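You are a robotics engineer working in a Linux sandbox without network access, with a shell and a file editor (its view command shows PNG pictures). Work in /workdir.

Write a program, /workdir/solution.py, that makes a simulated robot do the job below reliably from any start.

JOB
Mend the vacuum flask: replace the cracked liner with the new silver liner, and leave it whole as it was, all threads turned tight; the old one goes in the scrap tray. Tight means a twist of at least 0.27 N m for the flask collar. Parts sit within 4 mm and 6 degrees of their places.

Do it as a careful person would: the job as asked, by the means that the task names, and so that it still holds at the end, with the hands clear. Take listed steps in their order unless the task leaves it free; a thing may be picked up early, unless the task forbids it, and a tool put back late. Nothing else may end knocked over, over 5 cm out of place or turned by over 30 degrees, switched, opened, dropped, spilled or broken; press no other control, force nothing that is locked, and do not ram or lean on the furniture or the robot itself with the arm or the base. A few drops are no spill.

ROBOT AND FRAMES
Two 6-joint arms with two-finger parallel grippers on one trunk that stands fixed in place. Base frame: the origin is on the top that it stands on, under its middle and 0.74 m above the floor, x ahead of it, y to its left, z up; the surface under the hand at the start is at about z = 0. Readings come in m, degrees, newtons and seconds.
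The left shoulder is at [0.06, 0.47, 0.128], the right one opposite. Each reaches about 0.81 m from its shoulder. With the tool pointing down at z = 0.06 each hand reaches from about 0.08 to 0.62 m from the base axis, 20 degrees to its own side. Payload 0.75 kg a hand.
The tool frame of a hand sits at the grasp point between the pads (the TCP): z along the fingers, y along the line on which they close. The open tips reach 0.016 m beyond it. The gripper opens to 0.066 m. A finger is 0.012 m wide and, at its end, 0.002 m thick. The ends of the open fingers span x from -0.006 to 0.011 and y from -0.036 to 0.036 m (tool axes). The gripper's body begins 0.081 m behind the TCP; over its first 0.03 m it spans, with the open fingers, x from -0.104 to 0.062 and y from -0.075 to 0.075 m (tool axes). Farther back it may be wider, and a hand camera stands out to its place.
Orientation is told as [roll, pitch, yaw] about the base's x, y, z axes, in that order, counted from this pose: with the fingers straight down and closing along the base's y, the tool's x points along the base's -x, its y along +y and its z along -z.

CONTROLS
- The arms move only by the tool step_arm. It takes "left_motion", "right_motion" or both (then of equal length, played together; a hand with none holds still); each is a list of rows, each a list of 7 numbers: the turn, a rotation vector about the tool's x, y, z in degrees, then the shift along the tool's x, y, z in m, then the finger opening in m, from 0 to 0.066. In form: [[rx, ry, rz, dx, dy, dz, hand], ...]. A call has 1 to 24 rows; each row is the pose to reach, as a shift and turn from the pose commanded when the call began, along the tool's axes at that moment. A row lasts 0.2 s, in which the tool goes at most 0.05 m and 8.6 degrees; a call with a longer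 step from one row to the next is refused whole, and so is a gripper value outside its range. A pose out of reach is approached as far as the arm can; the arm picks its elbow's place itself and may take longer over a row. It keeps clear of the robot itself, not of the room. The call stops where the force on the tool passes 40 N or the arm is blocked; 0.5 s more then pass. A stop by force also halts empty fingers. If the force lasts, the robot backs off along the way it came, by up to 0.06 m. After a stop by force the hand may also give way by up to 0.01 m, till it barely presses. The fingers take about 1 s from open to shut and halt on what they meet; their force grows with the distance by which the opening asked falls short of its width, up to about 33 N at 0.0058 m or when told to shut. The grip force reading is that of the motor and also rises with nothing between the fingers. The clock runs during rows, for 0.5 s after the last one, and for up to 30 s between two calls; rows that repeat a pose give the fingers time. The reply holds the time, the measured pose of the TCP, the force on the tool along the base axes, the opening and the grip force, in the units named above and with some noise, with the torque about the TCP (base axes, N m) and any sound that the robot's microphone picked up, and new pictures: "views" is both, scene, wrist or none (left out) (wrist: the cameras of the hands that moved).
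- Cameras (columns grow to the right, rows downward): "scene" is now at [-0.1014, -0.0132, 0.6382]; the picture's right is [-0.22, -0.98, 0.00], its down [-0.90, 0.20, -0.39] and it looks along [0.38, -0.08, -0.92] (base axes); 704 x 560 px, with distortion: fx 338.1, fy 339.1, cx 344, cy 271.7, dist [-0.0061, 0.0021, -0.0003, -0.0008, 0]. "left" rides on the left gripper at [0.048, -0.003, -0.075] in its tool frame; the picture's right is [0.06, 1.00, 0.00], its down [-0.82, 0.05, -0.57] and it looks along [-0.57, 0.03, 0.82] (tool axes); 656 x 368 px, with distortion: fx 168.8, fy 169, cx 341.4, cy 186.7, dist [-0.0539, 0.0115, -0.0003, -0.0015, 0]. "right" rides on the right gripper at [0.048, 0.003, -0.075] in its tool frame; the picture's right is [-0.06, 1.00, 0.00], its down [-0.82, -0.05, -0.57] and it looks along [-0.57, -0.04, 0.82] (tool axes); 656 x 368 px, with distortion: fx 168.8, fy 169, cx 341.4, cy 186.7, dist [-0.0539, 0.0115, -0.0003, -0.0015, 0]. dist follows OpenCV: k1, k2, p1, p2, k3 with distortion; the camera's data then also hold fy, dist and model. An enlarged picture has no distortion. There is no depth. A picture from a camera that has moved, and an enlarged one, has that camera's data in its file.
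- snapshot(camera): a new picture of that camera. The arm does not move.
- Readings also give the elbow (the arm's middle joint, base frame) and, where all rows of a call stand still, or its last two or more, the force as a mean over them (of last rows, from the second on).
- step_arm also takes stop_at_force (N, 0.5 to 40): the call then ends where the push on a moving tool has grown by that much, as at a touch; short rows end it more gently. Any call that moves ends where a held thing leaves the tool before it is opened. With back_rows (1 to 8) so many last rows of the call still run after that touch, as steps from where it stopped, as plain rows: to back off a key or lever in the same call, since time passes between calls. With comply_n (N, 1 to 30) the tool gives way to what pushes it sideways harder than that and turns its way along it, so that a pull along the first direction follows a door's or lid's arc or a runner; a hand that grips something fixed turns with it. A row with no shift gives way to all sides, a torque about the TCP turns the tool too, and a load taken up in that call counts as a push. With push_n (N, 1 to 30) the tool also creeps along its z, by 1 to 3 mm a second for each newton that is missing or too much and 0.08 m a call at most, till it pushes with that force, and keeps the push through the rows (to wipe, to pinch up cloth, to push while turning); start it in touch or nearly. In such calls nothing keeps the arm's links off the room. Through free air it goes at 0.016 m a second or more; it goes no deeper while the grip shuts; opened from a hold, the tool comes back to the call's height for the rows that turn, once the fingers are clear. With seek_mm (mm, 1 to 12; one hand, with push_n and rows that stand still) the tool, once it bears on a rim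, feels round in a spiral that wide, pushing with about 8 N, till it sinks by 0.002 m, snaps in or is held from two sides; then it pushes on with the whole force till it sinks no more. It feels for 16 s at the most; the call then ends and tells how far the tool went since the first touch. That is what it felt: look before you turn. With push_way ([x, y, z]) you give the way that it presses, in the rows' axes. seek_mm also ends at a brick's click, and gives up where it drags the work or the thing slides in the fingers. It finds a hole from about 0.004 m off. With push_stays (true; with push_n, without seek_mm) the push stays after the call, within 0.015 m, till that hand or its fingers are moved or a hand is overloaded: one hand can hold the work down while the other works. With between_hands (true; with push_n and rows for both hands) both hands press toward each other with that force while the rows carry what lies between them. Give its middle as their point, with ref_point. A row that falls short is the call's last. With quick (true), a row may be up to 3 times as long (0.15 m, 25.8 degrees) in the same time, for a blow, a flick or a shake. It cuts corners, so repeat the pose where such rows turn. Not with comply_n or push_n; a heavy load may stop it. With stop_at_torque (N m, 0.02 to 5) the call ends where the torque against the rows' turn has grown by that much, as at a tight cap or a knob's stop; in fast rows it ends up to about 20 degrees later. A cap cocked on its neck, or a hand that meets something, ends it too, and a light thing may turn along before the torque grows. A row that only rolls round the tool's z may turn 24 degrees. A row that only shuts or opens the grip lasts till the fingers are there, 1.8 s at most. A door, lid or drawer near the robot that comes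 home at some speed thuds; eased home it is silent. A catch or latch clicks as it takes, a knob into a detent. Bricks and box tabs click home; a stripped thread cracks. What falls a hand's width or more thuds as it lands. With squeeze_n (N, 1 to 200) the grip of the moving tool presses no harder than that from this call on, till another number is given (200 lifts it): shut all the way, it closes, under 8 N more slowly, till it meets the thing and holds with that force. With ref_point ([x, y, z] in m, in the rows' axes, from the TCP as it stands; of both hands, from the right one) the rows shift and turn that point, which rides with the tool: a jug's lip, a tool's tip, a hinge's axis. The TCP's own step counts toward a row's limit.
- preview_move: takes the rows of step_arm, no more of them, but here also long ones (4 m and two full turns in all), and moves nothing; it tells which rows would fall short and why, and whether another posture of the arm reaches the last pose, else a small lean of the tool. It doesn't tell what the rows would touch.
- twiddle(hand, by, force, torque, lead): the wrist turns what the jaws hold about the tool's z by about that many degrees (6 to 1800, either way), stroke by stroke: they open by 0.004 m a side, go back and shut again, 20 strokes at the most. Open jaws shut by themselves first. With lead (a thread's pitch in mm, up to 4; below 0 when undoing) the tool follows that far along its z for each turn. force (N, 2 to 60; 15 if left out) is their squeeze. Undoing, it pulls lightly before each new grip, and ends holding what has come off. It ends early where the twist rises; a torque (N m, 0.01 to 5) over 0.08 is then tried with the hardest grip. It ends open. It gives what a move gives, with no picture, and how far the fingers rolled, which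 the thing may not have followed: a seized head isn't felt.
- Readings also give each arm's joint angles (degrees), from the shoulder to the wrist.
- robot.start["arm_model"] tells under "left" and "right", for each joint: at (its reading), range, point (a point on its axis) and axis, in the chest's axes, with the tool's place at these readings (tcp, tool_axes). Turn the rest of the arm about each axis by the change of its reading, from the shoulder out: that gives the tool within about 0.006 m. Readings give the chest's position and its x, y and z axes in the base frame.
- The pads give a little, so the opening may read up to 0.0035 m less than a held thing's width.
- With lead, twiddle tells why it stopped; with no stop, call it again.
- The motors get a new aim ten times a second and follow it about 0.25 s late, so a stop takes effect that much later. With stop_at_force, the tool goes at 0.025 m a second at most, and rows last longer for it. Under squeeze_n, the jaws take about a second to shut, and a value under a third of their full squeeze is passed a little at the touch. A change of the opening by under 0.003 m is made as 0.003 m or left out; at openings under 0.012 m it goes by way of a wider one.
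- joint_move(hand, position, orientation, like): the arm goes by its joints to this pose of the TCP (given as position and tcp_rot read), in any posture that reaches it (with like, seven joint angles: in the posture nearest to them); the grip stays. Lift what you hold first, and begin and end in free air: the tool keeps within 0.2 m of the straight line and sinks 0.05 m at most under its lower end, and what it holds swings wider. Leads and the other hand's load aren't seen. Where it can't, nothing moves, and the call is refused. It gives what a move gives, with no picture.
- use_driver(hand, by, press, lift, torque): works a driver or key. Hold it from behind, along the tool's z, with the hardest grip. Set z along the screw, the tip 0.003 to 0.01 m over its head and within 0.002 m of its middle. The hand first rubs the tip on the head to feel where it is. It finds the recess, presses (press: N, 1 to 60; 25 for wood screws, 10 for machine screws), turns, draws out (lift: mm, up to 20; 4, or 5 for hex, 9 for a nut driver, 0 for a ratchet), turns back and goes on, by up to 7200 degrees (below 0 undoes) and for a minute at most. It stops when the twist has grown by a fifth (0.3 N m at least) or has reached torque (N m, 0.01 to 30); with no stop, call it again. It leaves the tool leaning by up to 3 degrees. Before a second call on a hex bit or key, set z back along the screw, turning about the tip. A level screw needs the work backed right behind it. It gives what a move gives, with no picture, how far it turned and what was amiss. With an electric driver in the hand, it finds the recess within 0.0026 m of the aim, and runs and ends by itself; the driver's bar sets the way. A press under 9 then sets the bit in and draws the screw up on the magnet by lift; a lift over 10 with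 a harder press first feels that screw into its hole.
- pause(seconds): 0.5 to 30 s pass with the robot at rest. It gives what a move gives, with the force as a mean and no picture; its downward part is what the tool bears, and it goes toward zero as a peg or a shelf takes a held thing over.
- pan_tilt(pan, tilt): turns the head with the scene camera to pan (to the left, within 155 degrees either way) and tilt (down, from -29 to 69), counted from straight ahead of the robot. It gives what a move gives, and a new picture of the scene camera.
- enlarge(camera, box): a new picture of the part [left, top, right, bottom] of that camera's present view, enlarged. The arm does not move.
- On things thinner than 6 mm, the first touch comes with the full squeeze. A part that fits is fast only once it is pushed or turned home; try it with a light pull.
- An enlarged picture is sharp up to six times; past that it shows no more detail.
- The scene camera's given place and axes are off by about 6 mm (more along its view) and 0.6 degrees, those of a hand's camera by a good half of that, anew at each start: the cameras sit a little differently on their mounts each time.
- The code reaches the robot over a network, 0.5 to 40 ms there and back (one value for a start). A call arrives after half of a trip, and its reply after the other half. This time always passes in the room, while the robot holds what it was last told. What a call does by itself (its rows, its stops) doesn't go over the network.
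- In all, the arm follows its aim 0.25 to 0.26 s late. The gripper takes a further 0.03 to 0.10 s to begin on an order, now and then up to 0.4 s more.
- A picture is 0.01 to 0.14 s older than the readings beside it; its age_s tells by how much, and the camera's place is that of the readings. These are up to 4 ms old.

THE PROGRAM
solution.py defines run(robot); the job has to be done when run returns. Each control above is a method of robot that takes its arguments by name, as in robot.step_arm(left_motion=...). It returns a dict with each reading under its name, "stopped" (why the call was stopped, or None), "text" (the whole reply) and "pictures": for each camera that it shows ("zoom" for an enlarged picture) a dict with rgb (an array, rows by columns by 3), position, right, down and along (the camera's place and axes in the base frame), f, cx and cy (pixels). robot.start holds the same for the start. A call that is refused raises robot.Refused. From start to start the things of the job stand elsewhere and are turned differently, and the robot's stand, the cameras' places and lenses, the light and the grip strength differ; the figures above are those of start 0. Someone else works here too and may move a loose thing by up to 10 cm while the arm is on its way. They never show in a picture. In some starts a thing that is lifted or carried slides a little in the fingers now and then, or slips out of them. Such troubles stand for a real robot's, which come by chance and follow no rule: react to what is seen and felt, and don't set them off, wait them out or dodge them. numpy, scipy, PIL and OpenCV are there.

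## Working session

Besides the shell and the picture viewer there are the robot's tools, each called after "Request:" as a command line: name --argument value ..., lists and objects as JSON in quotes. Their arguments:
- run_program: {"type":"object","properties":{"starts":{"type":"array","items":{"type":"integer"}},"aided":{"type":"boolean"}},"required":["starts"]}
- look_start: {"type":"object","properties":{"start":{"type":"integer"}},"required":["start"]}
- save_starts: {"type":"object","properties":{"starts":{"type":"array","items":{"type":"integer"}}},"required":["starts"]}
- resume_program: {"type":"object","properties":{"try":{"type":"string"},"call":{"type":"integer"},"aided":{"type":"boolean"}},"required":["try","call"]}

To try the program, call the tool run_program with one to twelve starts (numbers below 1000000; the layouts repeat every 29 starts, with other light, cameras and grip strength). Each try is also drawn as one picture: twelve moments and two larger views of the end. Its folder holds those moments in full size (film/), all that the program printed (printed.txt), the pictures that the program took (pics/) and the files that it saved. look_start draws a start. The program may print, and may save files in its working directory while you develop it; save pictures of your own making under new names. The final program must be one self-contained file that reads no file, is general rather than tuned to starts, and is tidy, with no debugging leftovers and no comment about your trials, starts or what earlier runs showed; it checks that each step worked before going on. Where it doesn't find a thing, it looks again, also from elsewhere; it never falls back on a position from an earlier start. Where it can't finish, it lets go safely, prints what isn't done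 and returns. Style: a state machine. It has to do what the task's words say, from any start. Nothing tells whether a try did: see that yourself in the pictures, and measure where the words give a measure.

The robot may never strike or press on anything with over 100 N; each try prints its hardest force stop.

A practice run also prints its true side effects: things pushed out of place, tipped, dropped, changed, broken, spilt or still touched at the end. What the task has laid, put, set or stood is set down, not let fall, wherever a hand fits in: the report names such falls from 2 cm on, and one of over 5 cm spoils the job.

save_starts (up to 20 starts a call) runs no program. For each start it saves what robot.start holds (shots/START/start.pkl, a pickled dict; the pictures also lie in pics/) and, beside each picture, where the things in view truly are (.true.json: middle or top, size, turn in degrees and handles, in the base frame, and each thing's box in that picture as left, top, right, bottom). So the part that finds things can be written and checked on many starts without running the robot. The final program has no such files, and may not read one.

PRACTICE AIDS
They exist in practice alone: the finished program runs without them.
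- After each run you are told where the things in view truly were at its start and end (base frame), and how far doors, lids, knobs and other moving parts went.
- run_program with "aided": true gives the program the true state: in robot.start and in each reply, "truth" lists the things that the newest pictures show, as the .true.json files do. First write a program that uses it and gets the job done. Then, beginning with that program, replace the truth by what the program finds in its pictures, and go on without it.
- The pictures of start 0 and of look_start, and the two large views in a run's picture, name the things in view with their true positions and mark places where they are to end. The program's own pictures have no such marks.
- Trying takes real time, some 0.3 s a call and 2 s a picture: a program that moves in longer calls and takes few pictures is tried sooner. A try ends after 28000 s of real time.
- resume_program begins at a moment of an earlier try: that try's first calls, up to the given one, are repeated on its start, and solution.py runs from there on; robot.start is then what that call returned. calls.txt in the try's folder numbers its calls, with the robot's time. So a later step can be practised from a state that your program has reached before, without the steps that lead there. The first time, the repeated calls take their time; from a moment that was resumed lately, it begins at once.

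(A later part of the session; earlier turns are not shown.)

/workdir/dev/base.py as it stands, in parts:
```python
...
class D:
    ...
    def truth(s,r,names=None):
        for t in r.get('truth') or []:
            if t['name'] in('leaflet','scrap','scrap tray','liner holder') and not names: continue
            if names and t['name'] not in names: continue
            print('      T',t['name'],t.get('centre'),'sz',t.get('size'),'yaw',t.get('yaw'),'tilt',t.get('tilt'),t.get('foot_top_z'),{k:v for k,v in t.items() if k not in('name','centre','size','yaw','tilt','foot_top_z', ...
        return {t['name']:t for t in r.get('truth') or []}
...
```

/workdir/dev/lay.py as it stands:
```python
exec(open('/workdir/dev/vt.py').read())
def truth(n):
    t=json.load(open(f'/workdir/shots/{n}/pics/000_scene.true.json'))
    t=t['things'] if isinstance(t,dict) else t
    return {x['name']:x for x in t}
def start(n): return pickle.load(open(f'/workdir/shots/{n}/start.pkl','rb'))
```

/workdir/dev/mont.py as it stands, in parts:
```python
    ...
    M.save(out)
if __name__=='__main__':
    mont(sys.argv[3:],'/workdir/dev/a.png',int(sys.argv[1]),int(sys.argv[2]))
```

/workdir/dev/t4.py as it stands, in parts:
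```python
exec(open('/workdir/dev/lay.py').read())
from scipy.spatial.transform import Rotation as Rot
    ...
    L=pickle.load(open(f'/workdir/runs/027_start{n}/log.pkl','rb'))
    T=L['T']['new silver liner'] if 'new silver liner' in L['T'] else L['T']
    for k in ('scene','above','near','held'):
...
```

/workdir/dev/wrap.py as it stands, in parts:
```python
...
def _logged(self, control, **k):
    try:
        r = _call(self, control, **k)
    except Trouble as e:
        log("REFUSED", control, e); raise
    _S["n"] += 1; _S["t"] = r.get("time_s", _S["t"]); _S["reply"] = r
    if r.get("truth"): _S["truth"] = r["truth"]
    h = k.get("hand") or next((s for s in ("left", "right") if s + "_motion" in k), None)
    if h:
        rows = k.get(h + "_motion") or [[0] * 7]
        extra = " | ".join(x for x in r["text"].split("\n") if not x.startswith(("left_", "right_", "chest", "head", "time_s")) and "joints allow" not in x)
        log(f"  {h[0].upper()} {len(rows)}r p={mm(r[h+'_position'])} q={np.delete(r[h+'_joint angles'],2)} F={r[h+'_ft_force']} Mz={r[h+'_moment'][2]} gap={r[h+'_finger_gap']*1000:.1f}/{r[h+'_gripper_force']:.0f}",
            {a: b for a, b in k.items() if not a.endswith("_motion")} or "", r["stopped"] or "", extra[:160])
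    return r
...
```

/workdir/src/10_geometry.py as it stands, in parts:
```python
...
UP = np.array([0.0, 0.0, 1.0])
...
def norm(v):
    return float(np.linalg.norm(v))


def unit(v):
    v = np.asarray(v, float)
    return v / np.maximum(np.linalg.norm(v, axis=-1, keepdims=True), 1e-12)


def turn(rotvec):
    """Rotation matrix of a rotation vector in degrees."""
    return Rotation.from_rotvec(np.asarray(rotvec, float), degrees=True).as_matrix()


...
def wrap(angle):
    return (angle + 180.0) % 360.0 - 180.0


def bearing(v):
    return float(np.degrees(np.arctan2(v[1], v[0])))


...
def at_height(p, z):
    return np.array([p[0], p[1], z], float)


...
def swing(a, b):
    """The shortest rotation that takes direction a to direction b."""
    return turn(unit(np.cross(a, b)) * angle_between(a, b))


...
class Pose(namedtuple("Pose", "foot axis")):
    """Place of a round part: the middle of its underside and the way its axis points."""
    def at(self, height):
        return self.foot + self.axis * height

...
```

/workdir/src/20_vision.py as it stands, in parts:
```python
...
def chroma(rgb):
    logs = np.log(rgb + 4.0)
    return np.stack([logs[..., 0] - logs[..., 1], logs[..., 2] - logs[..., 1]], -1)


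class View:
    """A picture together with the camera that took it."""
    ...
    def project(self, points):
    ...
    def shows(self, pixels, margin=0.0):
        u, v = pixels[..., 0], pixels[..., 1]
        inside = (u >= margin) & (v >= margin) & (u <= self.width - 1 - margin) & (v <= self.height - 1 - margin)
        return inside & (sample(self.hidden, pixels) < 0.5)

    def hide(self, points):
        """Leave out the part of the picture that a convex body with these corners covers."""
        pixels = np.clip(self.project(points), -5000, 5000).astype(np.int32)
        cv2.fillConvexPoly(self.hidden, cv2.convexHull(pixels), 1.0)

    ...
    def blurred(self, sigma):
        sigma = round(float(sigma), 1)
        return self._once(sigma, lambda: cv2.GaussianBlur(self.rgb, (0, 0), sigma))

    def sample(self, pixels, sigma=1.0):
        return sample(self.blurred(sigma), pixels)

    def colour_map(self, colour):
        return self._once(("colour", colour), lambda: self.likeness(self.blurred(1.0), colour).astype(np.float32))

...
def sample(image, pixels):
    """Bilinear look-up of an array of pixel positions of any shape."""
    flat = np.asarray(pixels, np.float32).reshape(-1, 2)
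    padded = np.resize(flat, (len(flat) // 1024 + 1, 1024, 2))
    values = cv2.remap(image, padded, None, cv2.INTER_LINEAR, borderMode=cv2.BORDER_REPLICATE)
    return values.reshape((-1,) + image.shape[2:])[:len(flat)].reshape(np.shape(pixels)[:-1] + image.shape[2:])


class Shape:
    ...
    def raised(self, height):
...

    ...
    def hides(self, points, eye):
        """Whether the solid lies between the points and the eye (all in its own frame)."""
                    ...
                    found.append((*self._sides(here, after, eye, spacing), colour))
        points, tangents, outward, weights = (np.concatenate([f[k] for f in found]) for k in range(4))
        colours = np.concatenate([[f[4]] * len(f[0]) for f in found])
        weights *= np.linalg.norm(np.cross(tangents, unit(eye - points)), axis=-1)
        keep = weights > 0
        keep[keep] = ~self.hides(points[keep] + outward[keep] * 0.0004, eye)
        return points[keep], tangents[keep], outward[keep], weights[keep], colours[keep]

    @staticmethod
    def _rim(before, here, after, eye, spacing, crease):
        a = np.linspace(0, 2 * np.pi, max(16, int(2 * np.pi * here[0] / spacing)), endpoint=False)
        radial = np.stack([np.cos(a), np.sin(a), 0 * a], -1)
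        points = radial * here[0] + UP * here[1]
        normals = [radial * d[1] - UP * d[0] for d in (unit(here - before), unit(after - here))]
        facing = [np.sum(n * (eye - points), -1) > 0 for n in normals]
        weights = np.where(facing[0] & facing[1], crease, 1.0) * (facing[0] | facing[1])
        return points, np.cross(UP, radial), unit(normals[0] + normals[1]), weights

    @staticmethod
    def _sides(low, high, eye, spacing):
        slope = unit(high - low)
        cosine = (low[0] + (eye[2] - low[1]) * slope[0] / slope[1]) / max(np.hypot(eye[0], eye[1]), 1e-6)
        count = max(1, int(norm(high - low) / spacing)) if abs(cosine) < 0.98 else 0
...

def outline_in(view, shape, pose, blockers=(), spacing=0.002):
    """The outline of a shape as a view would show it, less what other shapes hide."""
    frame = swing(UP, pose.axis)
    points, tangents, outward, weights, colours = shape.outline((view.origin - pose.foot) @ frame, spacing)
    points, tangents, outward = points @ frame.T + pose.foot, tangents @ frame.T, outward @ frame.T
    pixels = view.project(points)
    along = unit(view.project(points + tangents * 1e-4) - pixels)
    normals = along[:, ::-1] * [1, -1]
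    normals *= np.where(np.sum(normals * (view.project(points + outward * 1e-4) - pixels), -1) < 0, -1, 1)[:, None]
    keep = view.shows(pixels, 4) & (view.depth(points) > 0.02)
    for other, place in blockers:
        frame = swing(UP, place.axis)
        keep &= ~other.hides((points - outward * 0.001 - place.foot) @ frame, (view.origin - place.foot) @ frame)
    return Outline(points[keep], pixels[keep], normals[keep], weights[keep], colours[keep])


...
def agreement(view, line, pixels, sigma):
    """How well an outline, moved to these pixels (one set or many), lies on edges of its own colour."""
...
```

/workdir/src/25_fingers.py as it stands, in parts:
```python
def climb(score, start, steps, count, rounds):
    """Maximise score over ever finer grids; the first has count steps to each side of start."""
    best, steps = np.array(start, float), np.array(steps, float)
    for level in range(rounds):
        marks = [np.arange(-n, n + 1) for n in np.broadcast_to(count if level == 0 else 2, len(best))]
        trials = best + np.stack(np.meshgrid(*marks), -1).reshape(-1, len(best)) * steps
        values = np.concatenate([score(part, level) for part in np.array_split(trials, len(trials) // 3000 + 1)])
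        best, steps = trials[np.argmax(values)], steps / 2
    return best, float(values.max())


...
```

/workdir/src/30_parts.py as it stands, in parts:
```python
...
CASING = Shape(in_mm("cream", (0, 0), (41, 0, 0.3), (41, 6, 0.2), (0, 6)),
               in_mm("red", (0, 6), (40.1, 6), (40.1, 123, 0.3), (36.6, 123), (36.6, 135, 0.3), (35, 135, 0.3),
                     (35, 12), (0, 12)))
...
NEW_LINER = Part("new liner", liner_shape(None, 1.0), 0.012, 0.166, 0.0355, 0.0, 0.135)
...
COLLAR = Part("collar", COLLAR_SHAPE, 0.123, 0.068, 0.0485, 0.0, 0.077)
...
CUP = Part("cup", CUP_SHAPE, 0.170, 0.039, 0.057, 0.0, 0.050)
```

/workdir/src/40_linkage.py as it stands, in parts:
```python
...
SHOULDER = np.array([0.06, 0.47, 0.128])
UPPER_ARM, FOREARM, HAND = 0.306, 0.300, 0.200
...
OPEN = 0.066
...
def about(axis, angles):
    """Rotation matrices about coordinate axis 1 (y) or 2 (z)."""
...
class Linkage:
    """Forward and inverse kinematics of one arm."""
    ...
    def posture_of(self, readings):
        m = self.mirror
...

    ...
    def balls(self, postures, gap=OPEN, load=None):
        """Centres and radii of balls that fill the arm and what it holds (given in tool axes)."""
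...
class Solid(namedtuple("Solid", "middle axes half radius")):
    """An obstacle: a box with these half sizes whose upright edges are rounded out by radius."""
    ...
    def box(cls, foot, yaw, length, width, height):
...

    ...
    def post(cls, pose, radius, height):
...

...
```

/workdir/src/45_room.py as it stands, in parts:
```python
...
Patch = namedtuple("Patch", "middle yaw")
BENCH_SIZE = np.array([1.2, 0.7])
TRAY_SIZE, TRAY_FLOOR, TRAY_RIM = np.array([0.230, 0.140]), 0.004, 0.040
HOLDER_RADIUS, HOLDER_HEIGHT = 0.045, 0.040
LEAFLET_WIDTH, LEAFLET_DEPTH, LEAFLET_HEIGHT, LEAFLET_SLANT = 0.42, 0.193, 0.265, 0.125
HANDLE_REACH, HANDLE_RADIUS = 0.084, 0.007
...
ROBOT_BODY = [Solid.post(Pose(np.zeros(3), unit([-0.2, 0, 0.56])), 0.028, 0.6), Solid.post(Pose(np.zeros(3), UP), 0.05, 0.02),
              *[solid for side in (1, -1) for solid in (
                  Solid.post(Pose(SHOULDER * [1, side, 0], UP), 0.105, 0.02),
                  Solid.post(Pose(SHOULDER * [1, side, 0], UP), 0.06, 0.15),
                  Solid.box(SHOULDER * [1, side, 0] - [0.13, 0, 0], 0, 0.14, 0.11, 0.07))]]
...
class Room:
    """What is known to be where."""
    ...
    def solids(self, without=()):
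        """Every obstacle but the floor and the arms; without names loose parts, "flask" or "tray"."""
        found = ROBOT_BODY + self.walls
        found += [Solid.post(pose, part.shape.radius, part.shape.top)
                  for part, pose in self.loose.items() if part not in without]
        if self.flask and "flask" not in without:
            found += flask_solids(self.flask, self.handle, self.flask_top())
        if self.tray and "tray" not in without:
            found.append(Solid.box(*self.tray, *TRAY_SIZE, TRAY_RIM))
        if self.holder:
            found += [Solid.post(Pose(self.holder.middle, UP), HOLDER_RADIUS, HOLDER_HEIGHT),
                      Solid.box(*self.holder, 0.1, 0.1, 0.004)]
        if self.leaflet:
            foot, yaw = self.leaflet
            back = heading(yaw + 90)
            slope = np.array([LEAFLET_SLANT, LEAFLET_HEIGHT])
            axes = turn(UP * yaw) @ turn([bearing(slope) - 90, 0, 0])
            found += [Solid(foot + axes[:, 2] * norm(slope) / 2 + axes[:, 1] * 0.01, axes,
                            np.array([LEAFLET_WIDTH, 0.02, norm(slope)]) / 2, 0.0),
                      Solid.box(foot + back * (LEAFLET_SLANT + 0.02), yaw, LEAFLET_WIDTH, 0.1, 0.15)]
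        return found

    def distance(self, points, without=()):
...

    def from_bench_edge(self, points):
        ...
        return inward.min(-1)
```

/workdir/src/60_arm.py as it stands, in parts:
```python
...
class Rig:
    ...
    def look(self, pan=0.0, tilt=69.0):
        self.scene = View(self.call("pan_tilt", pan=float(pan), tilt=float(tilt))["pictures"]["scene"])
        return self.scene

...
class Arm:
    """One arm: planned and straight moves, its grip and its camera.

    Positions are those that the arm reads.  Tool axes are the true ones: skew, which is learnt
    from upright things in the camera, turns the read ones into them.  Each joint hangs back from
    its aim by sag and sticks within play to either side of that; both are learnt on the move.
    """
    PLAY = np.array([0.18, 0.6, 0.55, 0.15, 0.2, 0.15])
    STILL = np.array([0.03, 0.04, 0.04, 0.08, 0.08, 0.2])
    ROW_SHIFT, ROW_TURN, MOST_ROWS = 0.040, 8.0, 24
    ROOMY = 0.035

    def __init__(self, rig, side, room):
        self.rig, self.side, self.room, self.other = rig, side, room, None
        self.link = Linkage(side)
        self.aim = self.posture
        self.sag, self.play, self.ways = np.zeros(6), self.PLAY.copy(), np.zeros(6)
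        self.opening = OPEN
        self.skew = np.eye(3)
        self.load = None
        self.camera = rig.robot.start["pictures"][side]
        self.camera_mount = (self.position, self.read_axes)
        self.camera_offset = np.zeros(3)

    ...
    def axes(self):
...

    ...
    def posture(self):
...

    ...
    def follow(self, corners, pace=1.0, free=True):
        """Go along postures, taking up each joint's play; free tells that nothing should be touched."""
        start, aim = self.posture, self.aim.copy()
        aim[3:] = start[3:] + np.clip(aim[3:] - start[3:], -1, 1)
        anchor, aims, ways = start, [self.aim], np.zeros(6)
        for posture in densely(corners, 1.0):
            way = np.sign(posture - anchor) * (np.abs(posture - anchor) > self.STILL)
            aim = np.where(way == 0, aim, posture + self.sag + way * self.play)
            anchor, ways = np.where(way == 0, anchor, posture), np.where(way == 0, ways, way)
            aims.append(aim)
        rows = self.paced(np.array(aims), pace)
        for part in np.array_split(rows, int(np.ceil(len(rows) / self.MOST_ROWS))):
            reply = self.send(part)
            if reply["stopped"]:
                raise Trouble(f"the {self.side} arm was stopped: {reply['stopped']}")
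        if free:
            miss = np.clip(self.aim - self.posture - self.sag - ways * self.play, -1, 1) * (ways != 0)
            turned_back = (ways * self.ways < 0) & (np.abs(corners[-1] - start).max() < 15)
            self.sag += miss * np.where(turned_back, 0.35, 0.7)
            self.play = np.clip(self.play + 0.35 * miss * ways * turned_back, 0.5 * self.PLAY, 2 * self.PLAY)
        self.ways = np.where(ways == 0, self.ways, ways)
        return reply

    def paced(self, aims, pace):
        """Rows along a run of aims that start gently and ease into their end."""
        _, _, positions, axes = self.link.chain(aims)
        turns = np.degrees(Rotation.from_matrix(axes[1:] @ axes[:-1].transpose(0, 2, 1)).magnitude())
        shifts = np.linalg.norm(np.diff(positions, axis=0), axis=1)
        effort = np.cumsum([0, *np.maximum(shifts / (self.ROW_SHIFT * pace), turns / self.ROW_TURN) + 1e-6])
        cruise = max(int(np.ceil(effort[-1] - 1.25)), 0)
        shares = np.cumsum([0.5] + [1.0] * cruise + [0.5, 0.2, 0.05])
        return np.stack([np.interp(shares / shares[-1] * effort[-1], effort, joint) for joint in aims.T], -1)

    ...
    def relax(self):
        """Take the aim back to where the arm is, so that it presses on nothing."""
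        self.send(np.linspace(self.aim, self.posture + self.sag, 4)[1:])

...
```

```bash
cd /workdir; python3 - <<'E'
s=open('src/60_arm.py').read()
s=s.replace("PLAY = np.array([0.18, 0.6, 0.55, 0.15, 0.2, 0.15])","SAG = np.array([0.0, -1.25, -0.25, 0.0, 0.0, 0.0])\n    PLAY = np.array([0.18, 0.95, 0.4, 0.15, 0.2, 0.15])")
s=s.replace("self.sag, self.play, self.ways = np.zeros(6), self.PLAY.copy(), np.zeros(6)","self.sag, self.play, self.ways = self.SAG.copy(), self.PLAY.copy(), np.zeros(6)")
s=s.replace("posture + self.sag + way * self.play)","posture + (self.sag + way * self.play) * self.burden(posture))")
s=s.replace("miss = np.clip(self.aim - self.posture - self.sag - ways * self.play, -1, 1) * (ways != 0)","lag = (self.aim - self.posture) / self.burden(self.posture)\n            miss = np.clip(lag - self.sag - ways * self.play, -1, 1) * (ways != 0)")
s=s.replace("self.posture + self.sag, 4)","self.posture + self.sag * self.burden(self.posture), 4)")
s=s.replace('''    def paced(self''','''    @staticmethod
    def burden(posture):
        """The shoulder's sag and play grow as the arm stretches out."""
        lever = UPPER_ARM * np.sin(np.radians(posture[1])) + FOREARM * np.sin(np.radians(posture[1] + posture[2]))
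        return np.array([1, max(lever / 0.44, 0.4), 1, 1, 1, 1])

    def paced(self''')
s=s.replace("np.clip(self.play + 0.35 * miss * ways * turned_back, 0.5 * self.PLAY, 2 * self.PLAY)","np.clip(self.play + 0.35 * miss * ways * turned_back, 0.4 * self.PLAY, 1.8 * self.PLAY)")
open('src/60_arm.py','w').write(s)
E
cat > src/50_survey.py <<'E'


# --------------------------------------------------------------------------------------
# Finding things in the scene camera's picture
# --------------------------------------------------------------------------------------

BENCH_CHROMA = np.array([-0.19, -0.19])


def lattice(*axes):
    return np.stack(np.meshgrid(*axes, indexing="ij"), -1).reshape(-1, len(axes))


def rectangle(size, spacing):
    """Points along the sides of a level rectangle, with their outward ways."""
    points, outward = [], []
    for k, way in enumerate(heading(a) for a in (0, 90, 180, 270)):
        depth, length = size[k % 2], size[1 - k % 2]
        for along in np.linspace(-0.42, 0.42, max(int(length / spacing), 3)) * length:
            points.append(way * depth / 2 + np.cross(UP, way) * along)
            outward.append(way)
    return np.array(points), np.array(outward)


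def placed(points, places):
    """Points of a thing's own frame at each of the places (x, y, yaw)."""
    return points @ about(2, places[:, 2]).transpose(0, 2, 1) + (places * [1, 1, 0])[:, None]


def solid_corners(solid):
    ring = np.array([heading(a) for a in range(0, 360, 30)]) * solid.radius
    return (lattice(*[(-1, 1)] * 3)[:, None] * solid.half + ring).reshape(-1, 3) @ solid.axes.T + solid.middle


class Survey:
    """Reads one picture of the scene camera; the robot's own body and arms are left out of it."""

    def __init__(self, view, arms):
        self.view = view
        for solid in ROBOT_BODY:
            view.hide(solid_corners(solid))
        for arm in arms:
            centres, radii = arm.link.balls(arm.posture, arm.gap, arm.load)
            for centre, radius in zip(centres[0], radii):
                if view.depth(centre) > 0.1:
                    view.hide(centre + unit(lattice(*[(-1, -0.4, 0.4, 1)] * 3)) * (radius + 0.012))
        self.tints = chroma(view.blurred(1.0))
        near = view.project(lattice(np.linspace(0.0, 0.26, 20), np.linspace(-0.36, 0.36, 50), [0.0]))
        tints = sample(self.tints, near[view.shows(near)])
        tints = tints[np.linalg.norm(tints - BENCH_CHROMA, axis=-1) < 0.17]
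        self.bench_tint = np.median(tints, 0) if len(tints) else BENCH_CHROMA
        view.cast = self.bench_tint - BENCH_CHROMA
        self.bench = self.tinted((0, 0), 0.075)

    def tinted(self, offset, width):
        """How near each pixel's tint is to the bench's plus an offset."""
        return np.exp(-(np.linalg.norm(self.tints - self.bench_tint - offset, axis=-1) / width) ** 4).astype(np.float32)

    def contrast(self, image, inner, outer):
        """For each row of point pairs, how much stronger an image is at the inner than at the outer points."""
        inner, outer = self.view.project(inner), self.view.project(outer)
        seen = self.view.shows(inner) & self.view.shows(outer)
        return np.sum((sample(image, inner) - sample(image, outer)) * seen, -1) / (0.5 * seen.sum(-1) + 0.5 * seen.shape[-1])

    def find_bench(self):
        points, outward = rectangle(BENCH_SIZE, 0.03)

        def score(places, level):
            gap = max(0.025 / 2 ** level, 0.008)
            return self.contrast(self.bench, placed(points - outward * gap, places), placed(points + outward * gap, places))

        place, quality = climb(score, np.zeros(3), [0.02, 0.02, 3], (18, 10, 4), 4)
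        return Patch(at_height(place, 0), place[2]) if quality > 0.2 else None

    def find_walls(self, bench):
        """A wall stands along each side of the bench beyond which the wall's paint shows."""
        paint = (self.tints[..., 0] < self.bench_tint[0] + 0.03).astype(np.float32)
        points, outward = rectangle(BENCH_SIZE + 0.12, 0.02)
        walls = []
        for side in range(4):
            way = heading(bench.yaw + 90 * side)
            row = points[outward @ heading(90 * side) > 0.5] @ turn(UP * bench.yaw).T + bench.middle
            pixels = self.view.project(row)
            seen = self.view.shows(pixels) & (sample(self.view.blurred(1.0), pixels).min(-1) < 120)
            foot = bench.middle + way * (BENCH_SIZE[side % 2] / 2 + 0.02)
            beyond_robot = np.dot(foot, way) > 0.25 and np.max(np.array([SHOULDER, SHOULDER * [1, -1, 1]]) @ way) < foot @ way
            if beyond_robot and (seen.sum() < 4 or sample(paint, pixels[seen]).mean() > 0.6):
                walls.append(Solid.box(foot + way * 0.5 - UP, bench.yaw + 90 * side, 1.0, 4.0, 3.0))
        return walls

    def on_bench(self, room, score, steps, turns, floor):
        """The place on the bench with the best score, if that passes floor."""
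        def kept_on(places, level):
            return score(places, level) * (room.from_bench_edge(places * [1, 1, 0]) > 0)

        reach = np.abs(turn(UP * room.bench.yaw)[:2, :2]) @ BENCH_SIZE / 2
        place, quality = climb(kept_on, room.bench.middle * [1, 1, 0], steps, (*(reach / steps[:2]).astype(int), turns), 5)
        return Patch(at_height(place, 0), place[2]) if quality > floor else None

    def find_leaflet(self, room):
        """The leaflet, by the middle of its lower edge."""
        paper = self.tinted((0.2, 0.12), 0.16) * (self.view.blurred(1.0).mean(-1) > 70)
        paper = cv2.morphologyEx(paper.astype(np.float32), cv2.MORPH_CLOSE, np.ones((9, 9), np.uint8))
        rise = np.array([0, LEAFLET_SLANT, LEAFLET_HEIGHT])
        points, outward = (p @ np.array([[1, 0, 0], unit(rise), [0, 0, 0]]) for p in rectangle((LEAFLET_WIDTH, norm(rise)), 0.035))

        def score(places, level):
            gap = max(0.03 / 2 ** level, 0.006)
            return self.contrast(paper, *(placed(points + rise / 2 + outward * gap * s, places) for s in (-1, 1)))

        return self.on_bench(room, score, np.array([0.03, 0.03, 12]), 15, 0.35)

    def find_tray(self, room):
        grey = self.tinted((0.17, 0.21), 0.14)
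        points, outward = rectangle(TRAY_SIZE, 0.022)

        def score(places, level):
            gap = max(0.018 / 2 ** level, 0.005)
            rim, ways = placed(points, places), placed(outward, places * [0, 0, 1])
            rim[..., 2] = TRAY_RIM * (np.sum((self.view.origin - rim) * ways, -1) < 0)
            return self.contrast(grey, rim - ways * gap, rim + ways * gap)

        return self.on_bench(room, score, np.array([0.02, 0.02, 12]), 7, 0.5)

    def find_holder(self, room):
        brown = self.tinted((0.42, -0.15), 0.2)
        ring = np.array([heading(a) for a in range(0, 360, 20)])

        def score(places, level):
            return self.contrast(brown, placed(ring * 0.032 + UP * 0.025, places), placed(ring * 0.085, places))

        found = self.on_bench(room, score, np.array([0.012, 0.012, 0]), 0, 0.5)
        return found and found.middle

    def scan(self, room, shape, attitudes, without, count=5):
        """The likeliest poses, best first, of a round thing resting on the bench in one of these attitudes."""
        tile, step, blur = (0.1, 0.004, 1.6) if len(attitudes) < 3 else (0.1, 0.007, 2.4)
        shifts = lattice(*[np.arange(-tile / 2, tile / 2, step)] * 2, [0.0])
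        tiles = lattice(*[np.arange(-0.65, 0.7, tile)] * 2, [0.0]) + room.bench.middle
        found = []
        for middle in tiles[room.from_bench_edge(tiles) > -tile / 2]:
            free = shifts[(room.from_bench_edge(middle + shifts) > 0)
                          & (room.distance(middle + shifts + UP * 0.02, without) > 0.5 * shape.radius)]
            for attitude in attitudes if len(free) else ():
                line = outline_in(self.view, shape, Pose(middle + attitude.foot, attitude.axis), spacing=shape.radius / 5,
                                  whole=True)
                points = line.points + free[:, None]
                core = self.view.project(middle + free[:, None] + attitude.at(np.linspace(0.2, 1, 6)[:, None] * shape.top))
                scores = (agreement(self.view, line, self.view.project(points), blur)
                          * np.minimum(1.3 - sample(self.bench, core).mean(-1), 1))
                found.append((scores.max(), Pose(middle + free[np.argmax(scores)] + attitude.foot, attitude.axis)))
        poses = []
        for score, pose in sorted(found, key=lambda entry: -entry[0]):
            if score > 0.1 and len(poses) < count and all(
                    norm(pose.at(shape.top / 2) - other.at(shape.top / 2)) > 0.04 or pose.axis @ other.axis < 0.5
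                    for other in poses):
                poses.append(pose)
        return poses

    def is_bare(self, spots, radius):
        """Whether bare bench shows all round each of these spots."""
        disc = lattice(*[np.linspace(-radius, radius, 9)] * 2, [0.0])
        pixels = self.view.project(spots[:, None] + disc[np.linalg.norm(disc, axis=1) <= radius * 1.01])
        return np.mean((sample(self.bench, pixels) > 0.3) & self.view.shows(pixels), -1) > 0.93


STANDING = [Pose(np.zeros(3), UP)]


def upside_down(shape):
    return [Pose(UP * shape.top, -UP)]


def lying(shape):
    return [Pose(UP * shape.radius - heading(a) * shape.top / 2, heading(a)) for a in range(0, 360, 15)]


def handle_scores(view, pose, blockers):
    """For each bearing in steps of 2 degrees, how clearly the view shows the flask's handle there."""
    bearings = np.arange(0, 360, 2.0)
    bar = np.array([(0.052, 0.111), (0.062, 0.111), (0.072, 0.109), (0.081, 0.101), (0.084, 0.09), (0.084, 0.075),
                    (0.084, 0.06), (0.081, 0.045), (0.07, 0.036), (0.058, 0.035)])
    points = np.array([heading(b) for b in bearings])[:, None] * bar[:, :1] + pose.at(bar[:, 1:])
    aside = unit(np.cross(np.gradient(points, axis=1), view.origin - points))
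    cream = view.colour_map("cream")
    middle, left, right = (view.project(points + aside * HANDLE_RADIUS * s) for s in (0, -1.8, 1.8))
    ridge = (sample(cream, middle) + sum(sample(cream, view.project(points + aside * HANDLE_RADIUS * s)) for s in (-0.5, 0.5))) / 3
    seen = view.shows(middle)
    for shape, place in blockers:
        frame = swing(UP, place.axis)
        seen &= ~shape.hides((points.reshape(-1, 3) - place.foot) @ frame, (view.origin - place.foot) @ frame).reshape(seen.shape)
    return np.mean((ridge - (sample(cream, left) + sample(cream, right)) / 2 - 0.2 * (1 - ridge)) * seen, -1)
E
python3 - <<'E'
s=open('/workdir/src/20_vision.py').read()
s=s.replace("def outline_in(view, shape, pose, blockers=(), spacing=0.002):","def outline_in(view, shape, pose, blockers=(), spacing=0.002, whole=False):")
s=s.replace('''"""The outline of a shape as a view would show it, less what other shapes hide."""''','''"""A shape's outline in a view, less what other shapes hide and, unless whole, what is out of sight."""''')
s=s.replace("keep = view.shows(pixels, 4) & (view.depth(points) > 0.02)","keep = (whole | view.shows(pixels, 4)) & (view.depth(points) > 0.02)")
open('/workdir/src/20_vision.py','w').write(s)
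s=open('/workdir/src/45_room.py').read()
s=s.replace('''        if self.holder:
            found += [Solid.post(Pose(self.holder.middle, UP), HOLDER_RADIUS, HOLDER_HEIGHT),
                      Solid.box(*self.holder, 0.1, 0.1, 0.004)]
''','''        if self.holder is not None:
            found += [Solid.post(Pose(self.holder, UP), *size) for size in HOLDER_SIZES]
''').replace("HOLDER_RADIUS, HOLDER_HEIGHT = 0.045, 0.040","HOLDER_SIZES = ((0.045, 0.040), (0.068, 0.004))")
s=s.replace("LEAFLET_WIDTH, LEAFLET_DEPTH, LEAFLET_HEIGHT, LEAFLET_SLANT = 0.42, 0.193, 0.265, 0.125","LEAFLET_WIDTH, LEAFLET_HEIGHT, LEAFLET_SLANT = 0.42, 0.265, 0.125")
open('/workdir/src/45_room.py','w').write(s)
s=open('/workdir/src/25_fingers.py').read()
s=s.replace("marks = [np.arange(-n, n + 1) for n in np.broadcast_to(count if level == 0 else 2, len(best))]","marks = [np.arange(-n, n + 1) for n in (count if level == 0 else np.minimum(count, 2))]")
open('/workdir/src/25_fingers.py','w').write(s)
E
cat > dev/t5.py <<'E'
exec(open('/workdir/dev/lay.py').read())
class FA:
    def __init__(s,st,h): s.link=Linkage(h); s.posture=s.link.posture_of(np.array(st[h+'_joint angles'])); s.gap=OPEN; s.load=None
def flask_shape(parts):
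    sh=CASING
    for p in parts: sh=sh+p.shape.raised(p.seat)
    return sh
FL=flask_shape([COLLAR,CUP])
def survey(n,lie=True):
    st=start(n); T=truth(n); v=View(st['pictures']['scene']); t0=time.time(); S=Survey(v,[FA(st,'left'),FA(st,'right')]); room=Room()
    room.bench=S.find_bench(); o=f'{n} bench {room.bench.middle[:2]*1000} {room.bench.yaw:.0f}'
    room.walls=S.find_walls(room.bench); o+=' W'+''.join('FLBR'[int(round(bearing(w.middle-room.bench.middle)/90))%4] for w in room.walls)
    room.leaflet=S.find_leaflet(room); room.tray=S.find_tray(room); room.holder=S.find_holder(room)
    t=T.get('leaflet')
    if room.leaflet is None: o+=' NOLEAF'
    elif t: o+=f" leaf {((room.leaflet.middle+heading(room.leaflet.yaw+90)*.0965-t['centre'])[:2]*1000).round()} {wrap(room.leaflet.yaw-t['yaw']):.0f}"
    t=T.get('scrap')
    o+=' NOTRAY' if room.tray is None else f" tray {((room.tray.middle-t['top'])[:2]*1000).round()} {wrap(2*(room.tray.yaw-t['yaw']))/2:.0f}"
    t=T.get('liner holder')
    o+=' NOHOLD' if room.holder is None else f" hold {((room.holder-t['centre'])[:2]*1000).round() if t else ''}"
    t1=time.time()
    P=S.scan(room,FL,STANDING,()); c=np.array(T['flask collar']['centre']); e=[norm((p.foot-c)[:2]) for p in P]; k=int(np.argmin(e)); o+=f' flask#{k} {e[k]*1000:.0f}'
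    room.flask=P[k]; hs=handle_scores(v,P[k],[(FL,P[k])]); room.handle=2*np.argmax(hs); o+=f" h {wrap(room.handle-T['flask casing']['yaw']):.0f}/{hs.max():.2f}"
    t=T['new silver liner']; c=np.array(t['centre']); sh=NEW_LINER.shape
    P=S.scan(room,sh,STANDING if c[2]>.05 else lying(sh),()); e=[norm((p.at(.088)-c)[:2]) for p in P] or [9]; k=int(np.argmin(e)); o+=f' liner#{k}/{len(P)} {e[k]*1000:.0f}'
    if P: room.loose[NEW_LINER]=P[k]
    return o+f' {t1-t0:.1f}s {time.time()-t1:.1f}s',room,S
if __name__=='__main__':
  for n in map(int,sys.argv[1:]): print(survey(n)[0].replace('. ',' ').replace('.]',']'),flush=True)
E
python3 dev/t5.py $(seq 0 19)
```

```text
0 bench [270 185] 1 WB leaf [3 1] 1 tray [5 2] 0 NOHOLD flask#0 1 h 119/0.25 liner#2/5 296 1.2s 2.1s
1 bench [-200 -235] 14 WFBR leaf [-5  1] 0 NOTRAY hold [-10   8] flask#0 3 h -44/0.17 liner#0/5 4 0.8s 2.5sTraceback (most recent call last):
  File "/workdir/dev/t5.py", line 29, in <module>
    for n in map(int,sys.argv[1:]): print(survey(n)[0].replace('. ',' ').replace('.]',']'),flush=True)
                                          ~~~~~~^^^
  File "/workdir/dev/t5.py", line 11, in survey
    room.bench=S.find_bench(); o=f'{n} bench {room.bench.middle[:2]*1000} {room.bench.yaw:.0f}'
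                                              ^^^^^^^^^^^^^^^^^
AttributeError: 'NoneType' object has no attribute 'middle'
```

```bash
cd /workdir && wc -l src/*.py dev/*.py && ls runs | tail -5
```

```text
   14 src/00_head.py
   76 src/10_geometry.py
  358 src/20_vision.py
   41 src/25_fingers.py
   33 src/30_parts.py
  105 src/40_linkage.py
   69 src/45_room.py
  192 src/50_survey.py
  306 src/60_arm.py
  277 dev/20_vision_old.py
   65 dev/base.py
   70 dev/bundle.py
    6 dev/lay.py
   16 dev/mont.py
   10 dev/t1.py
    9 dev/t2.py
   11 dev/t3.py
   28 dev/t4.py
   29 dev/t5.py
   23 dev/vt.py
   43 dev/wrap.py
 1781 total
029_start13
030_start1
031_start1
031_start2
031_start3
```

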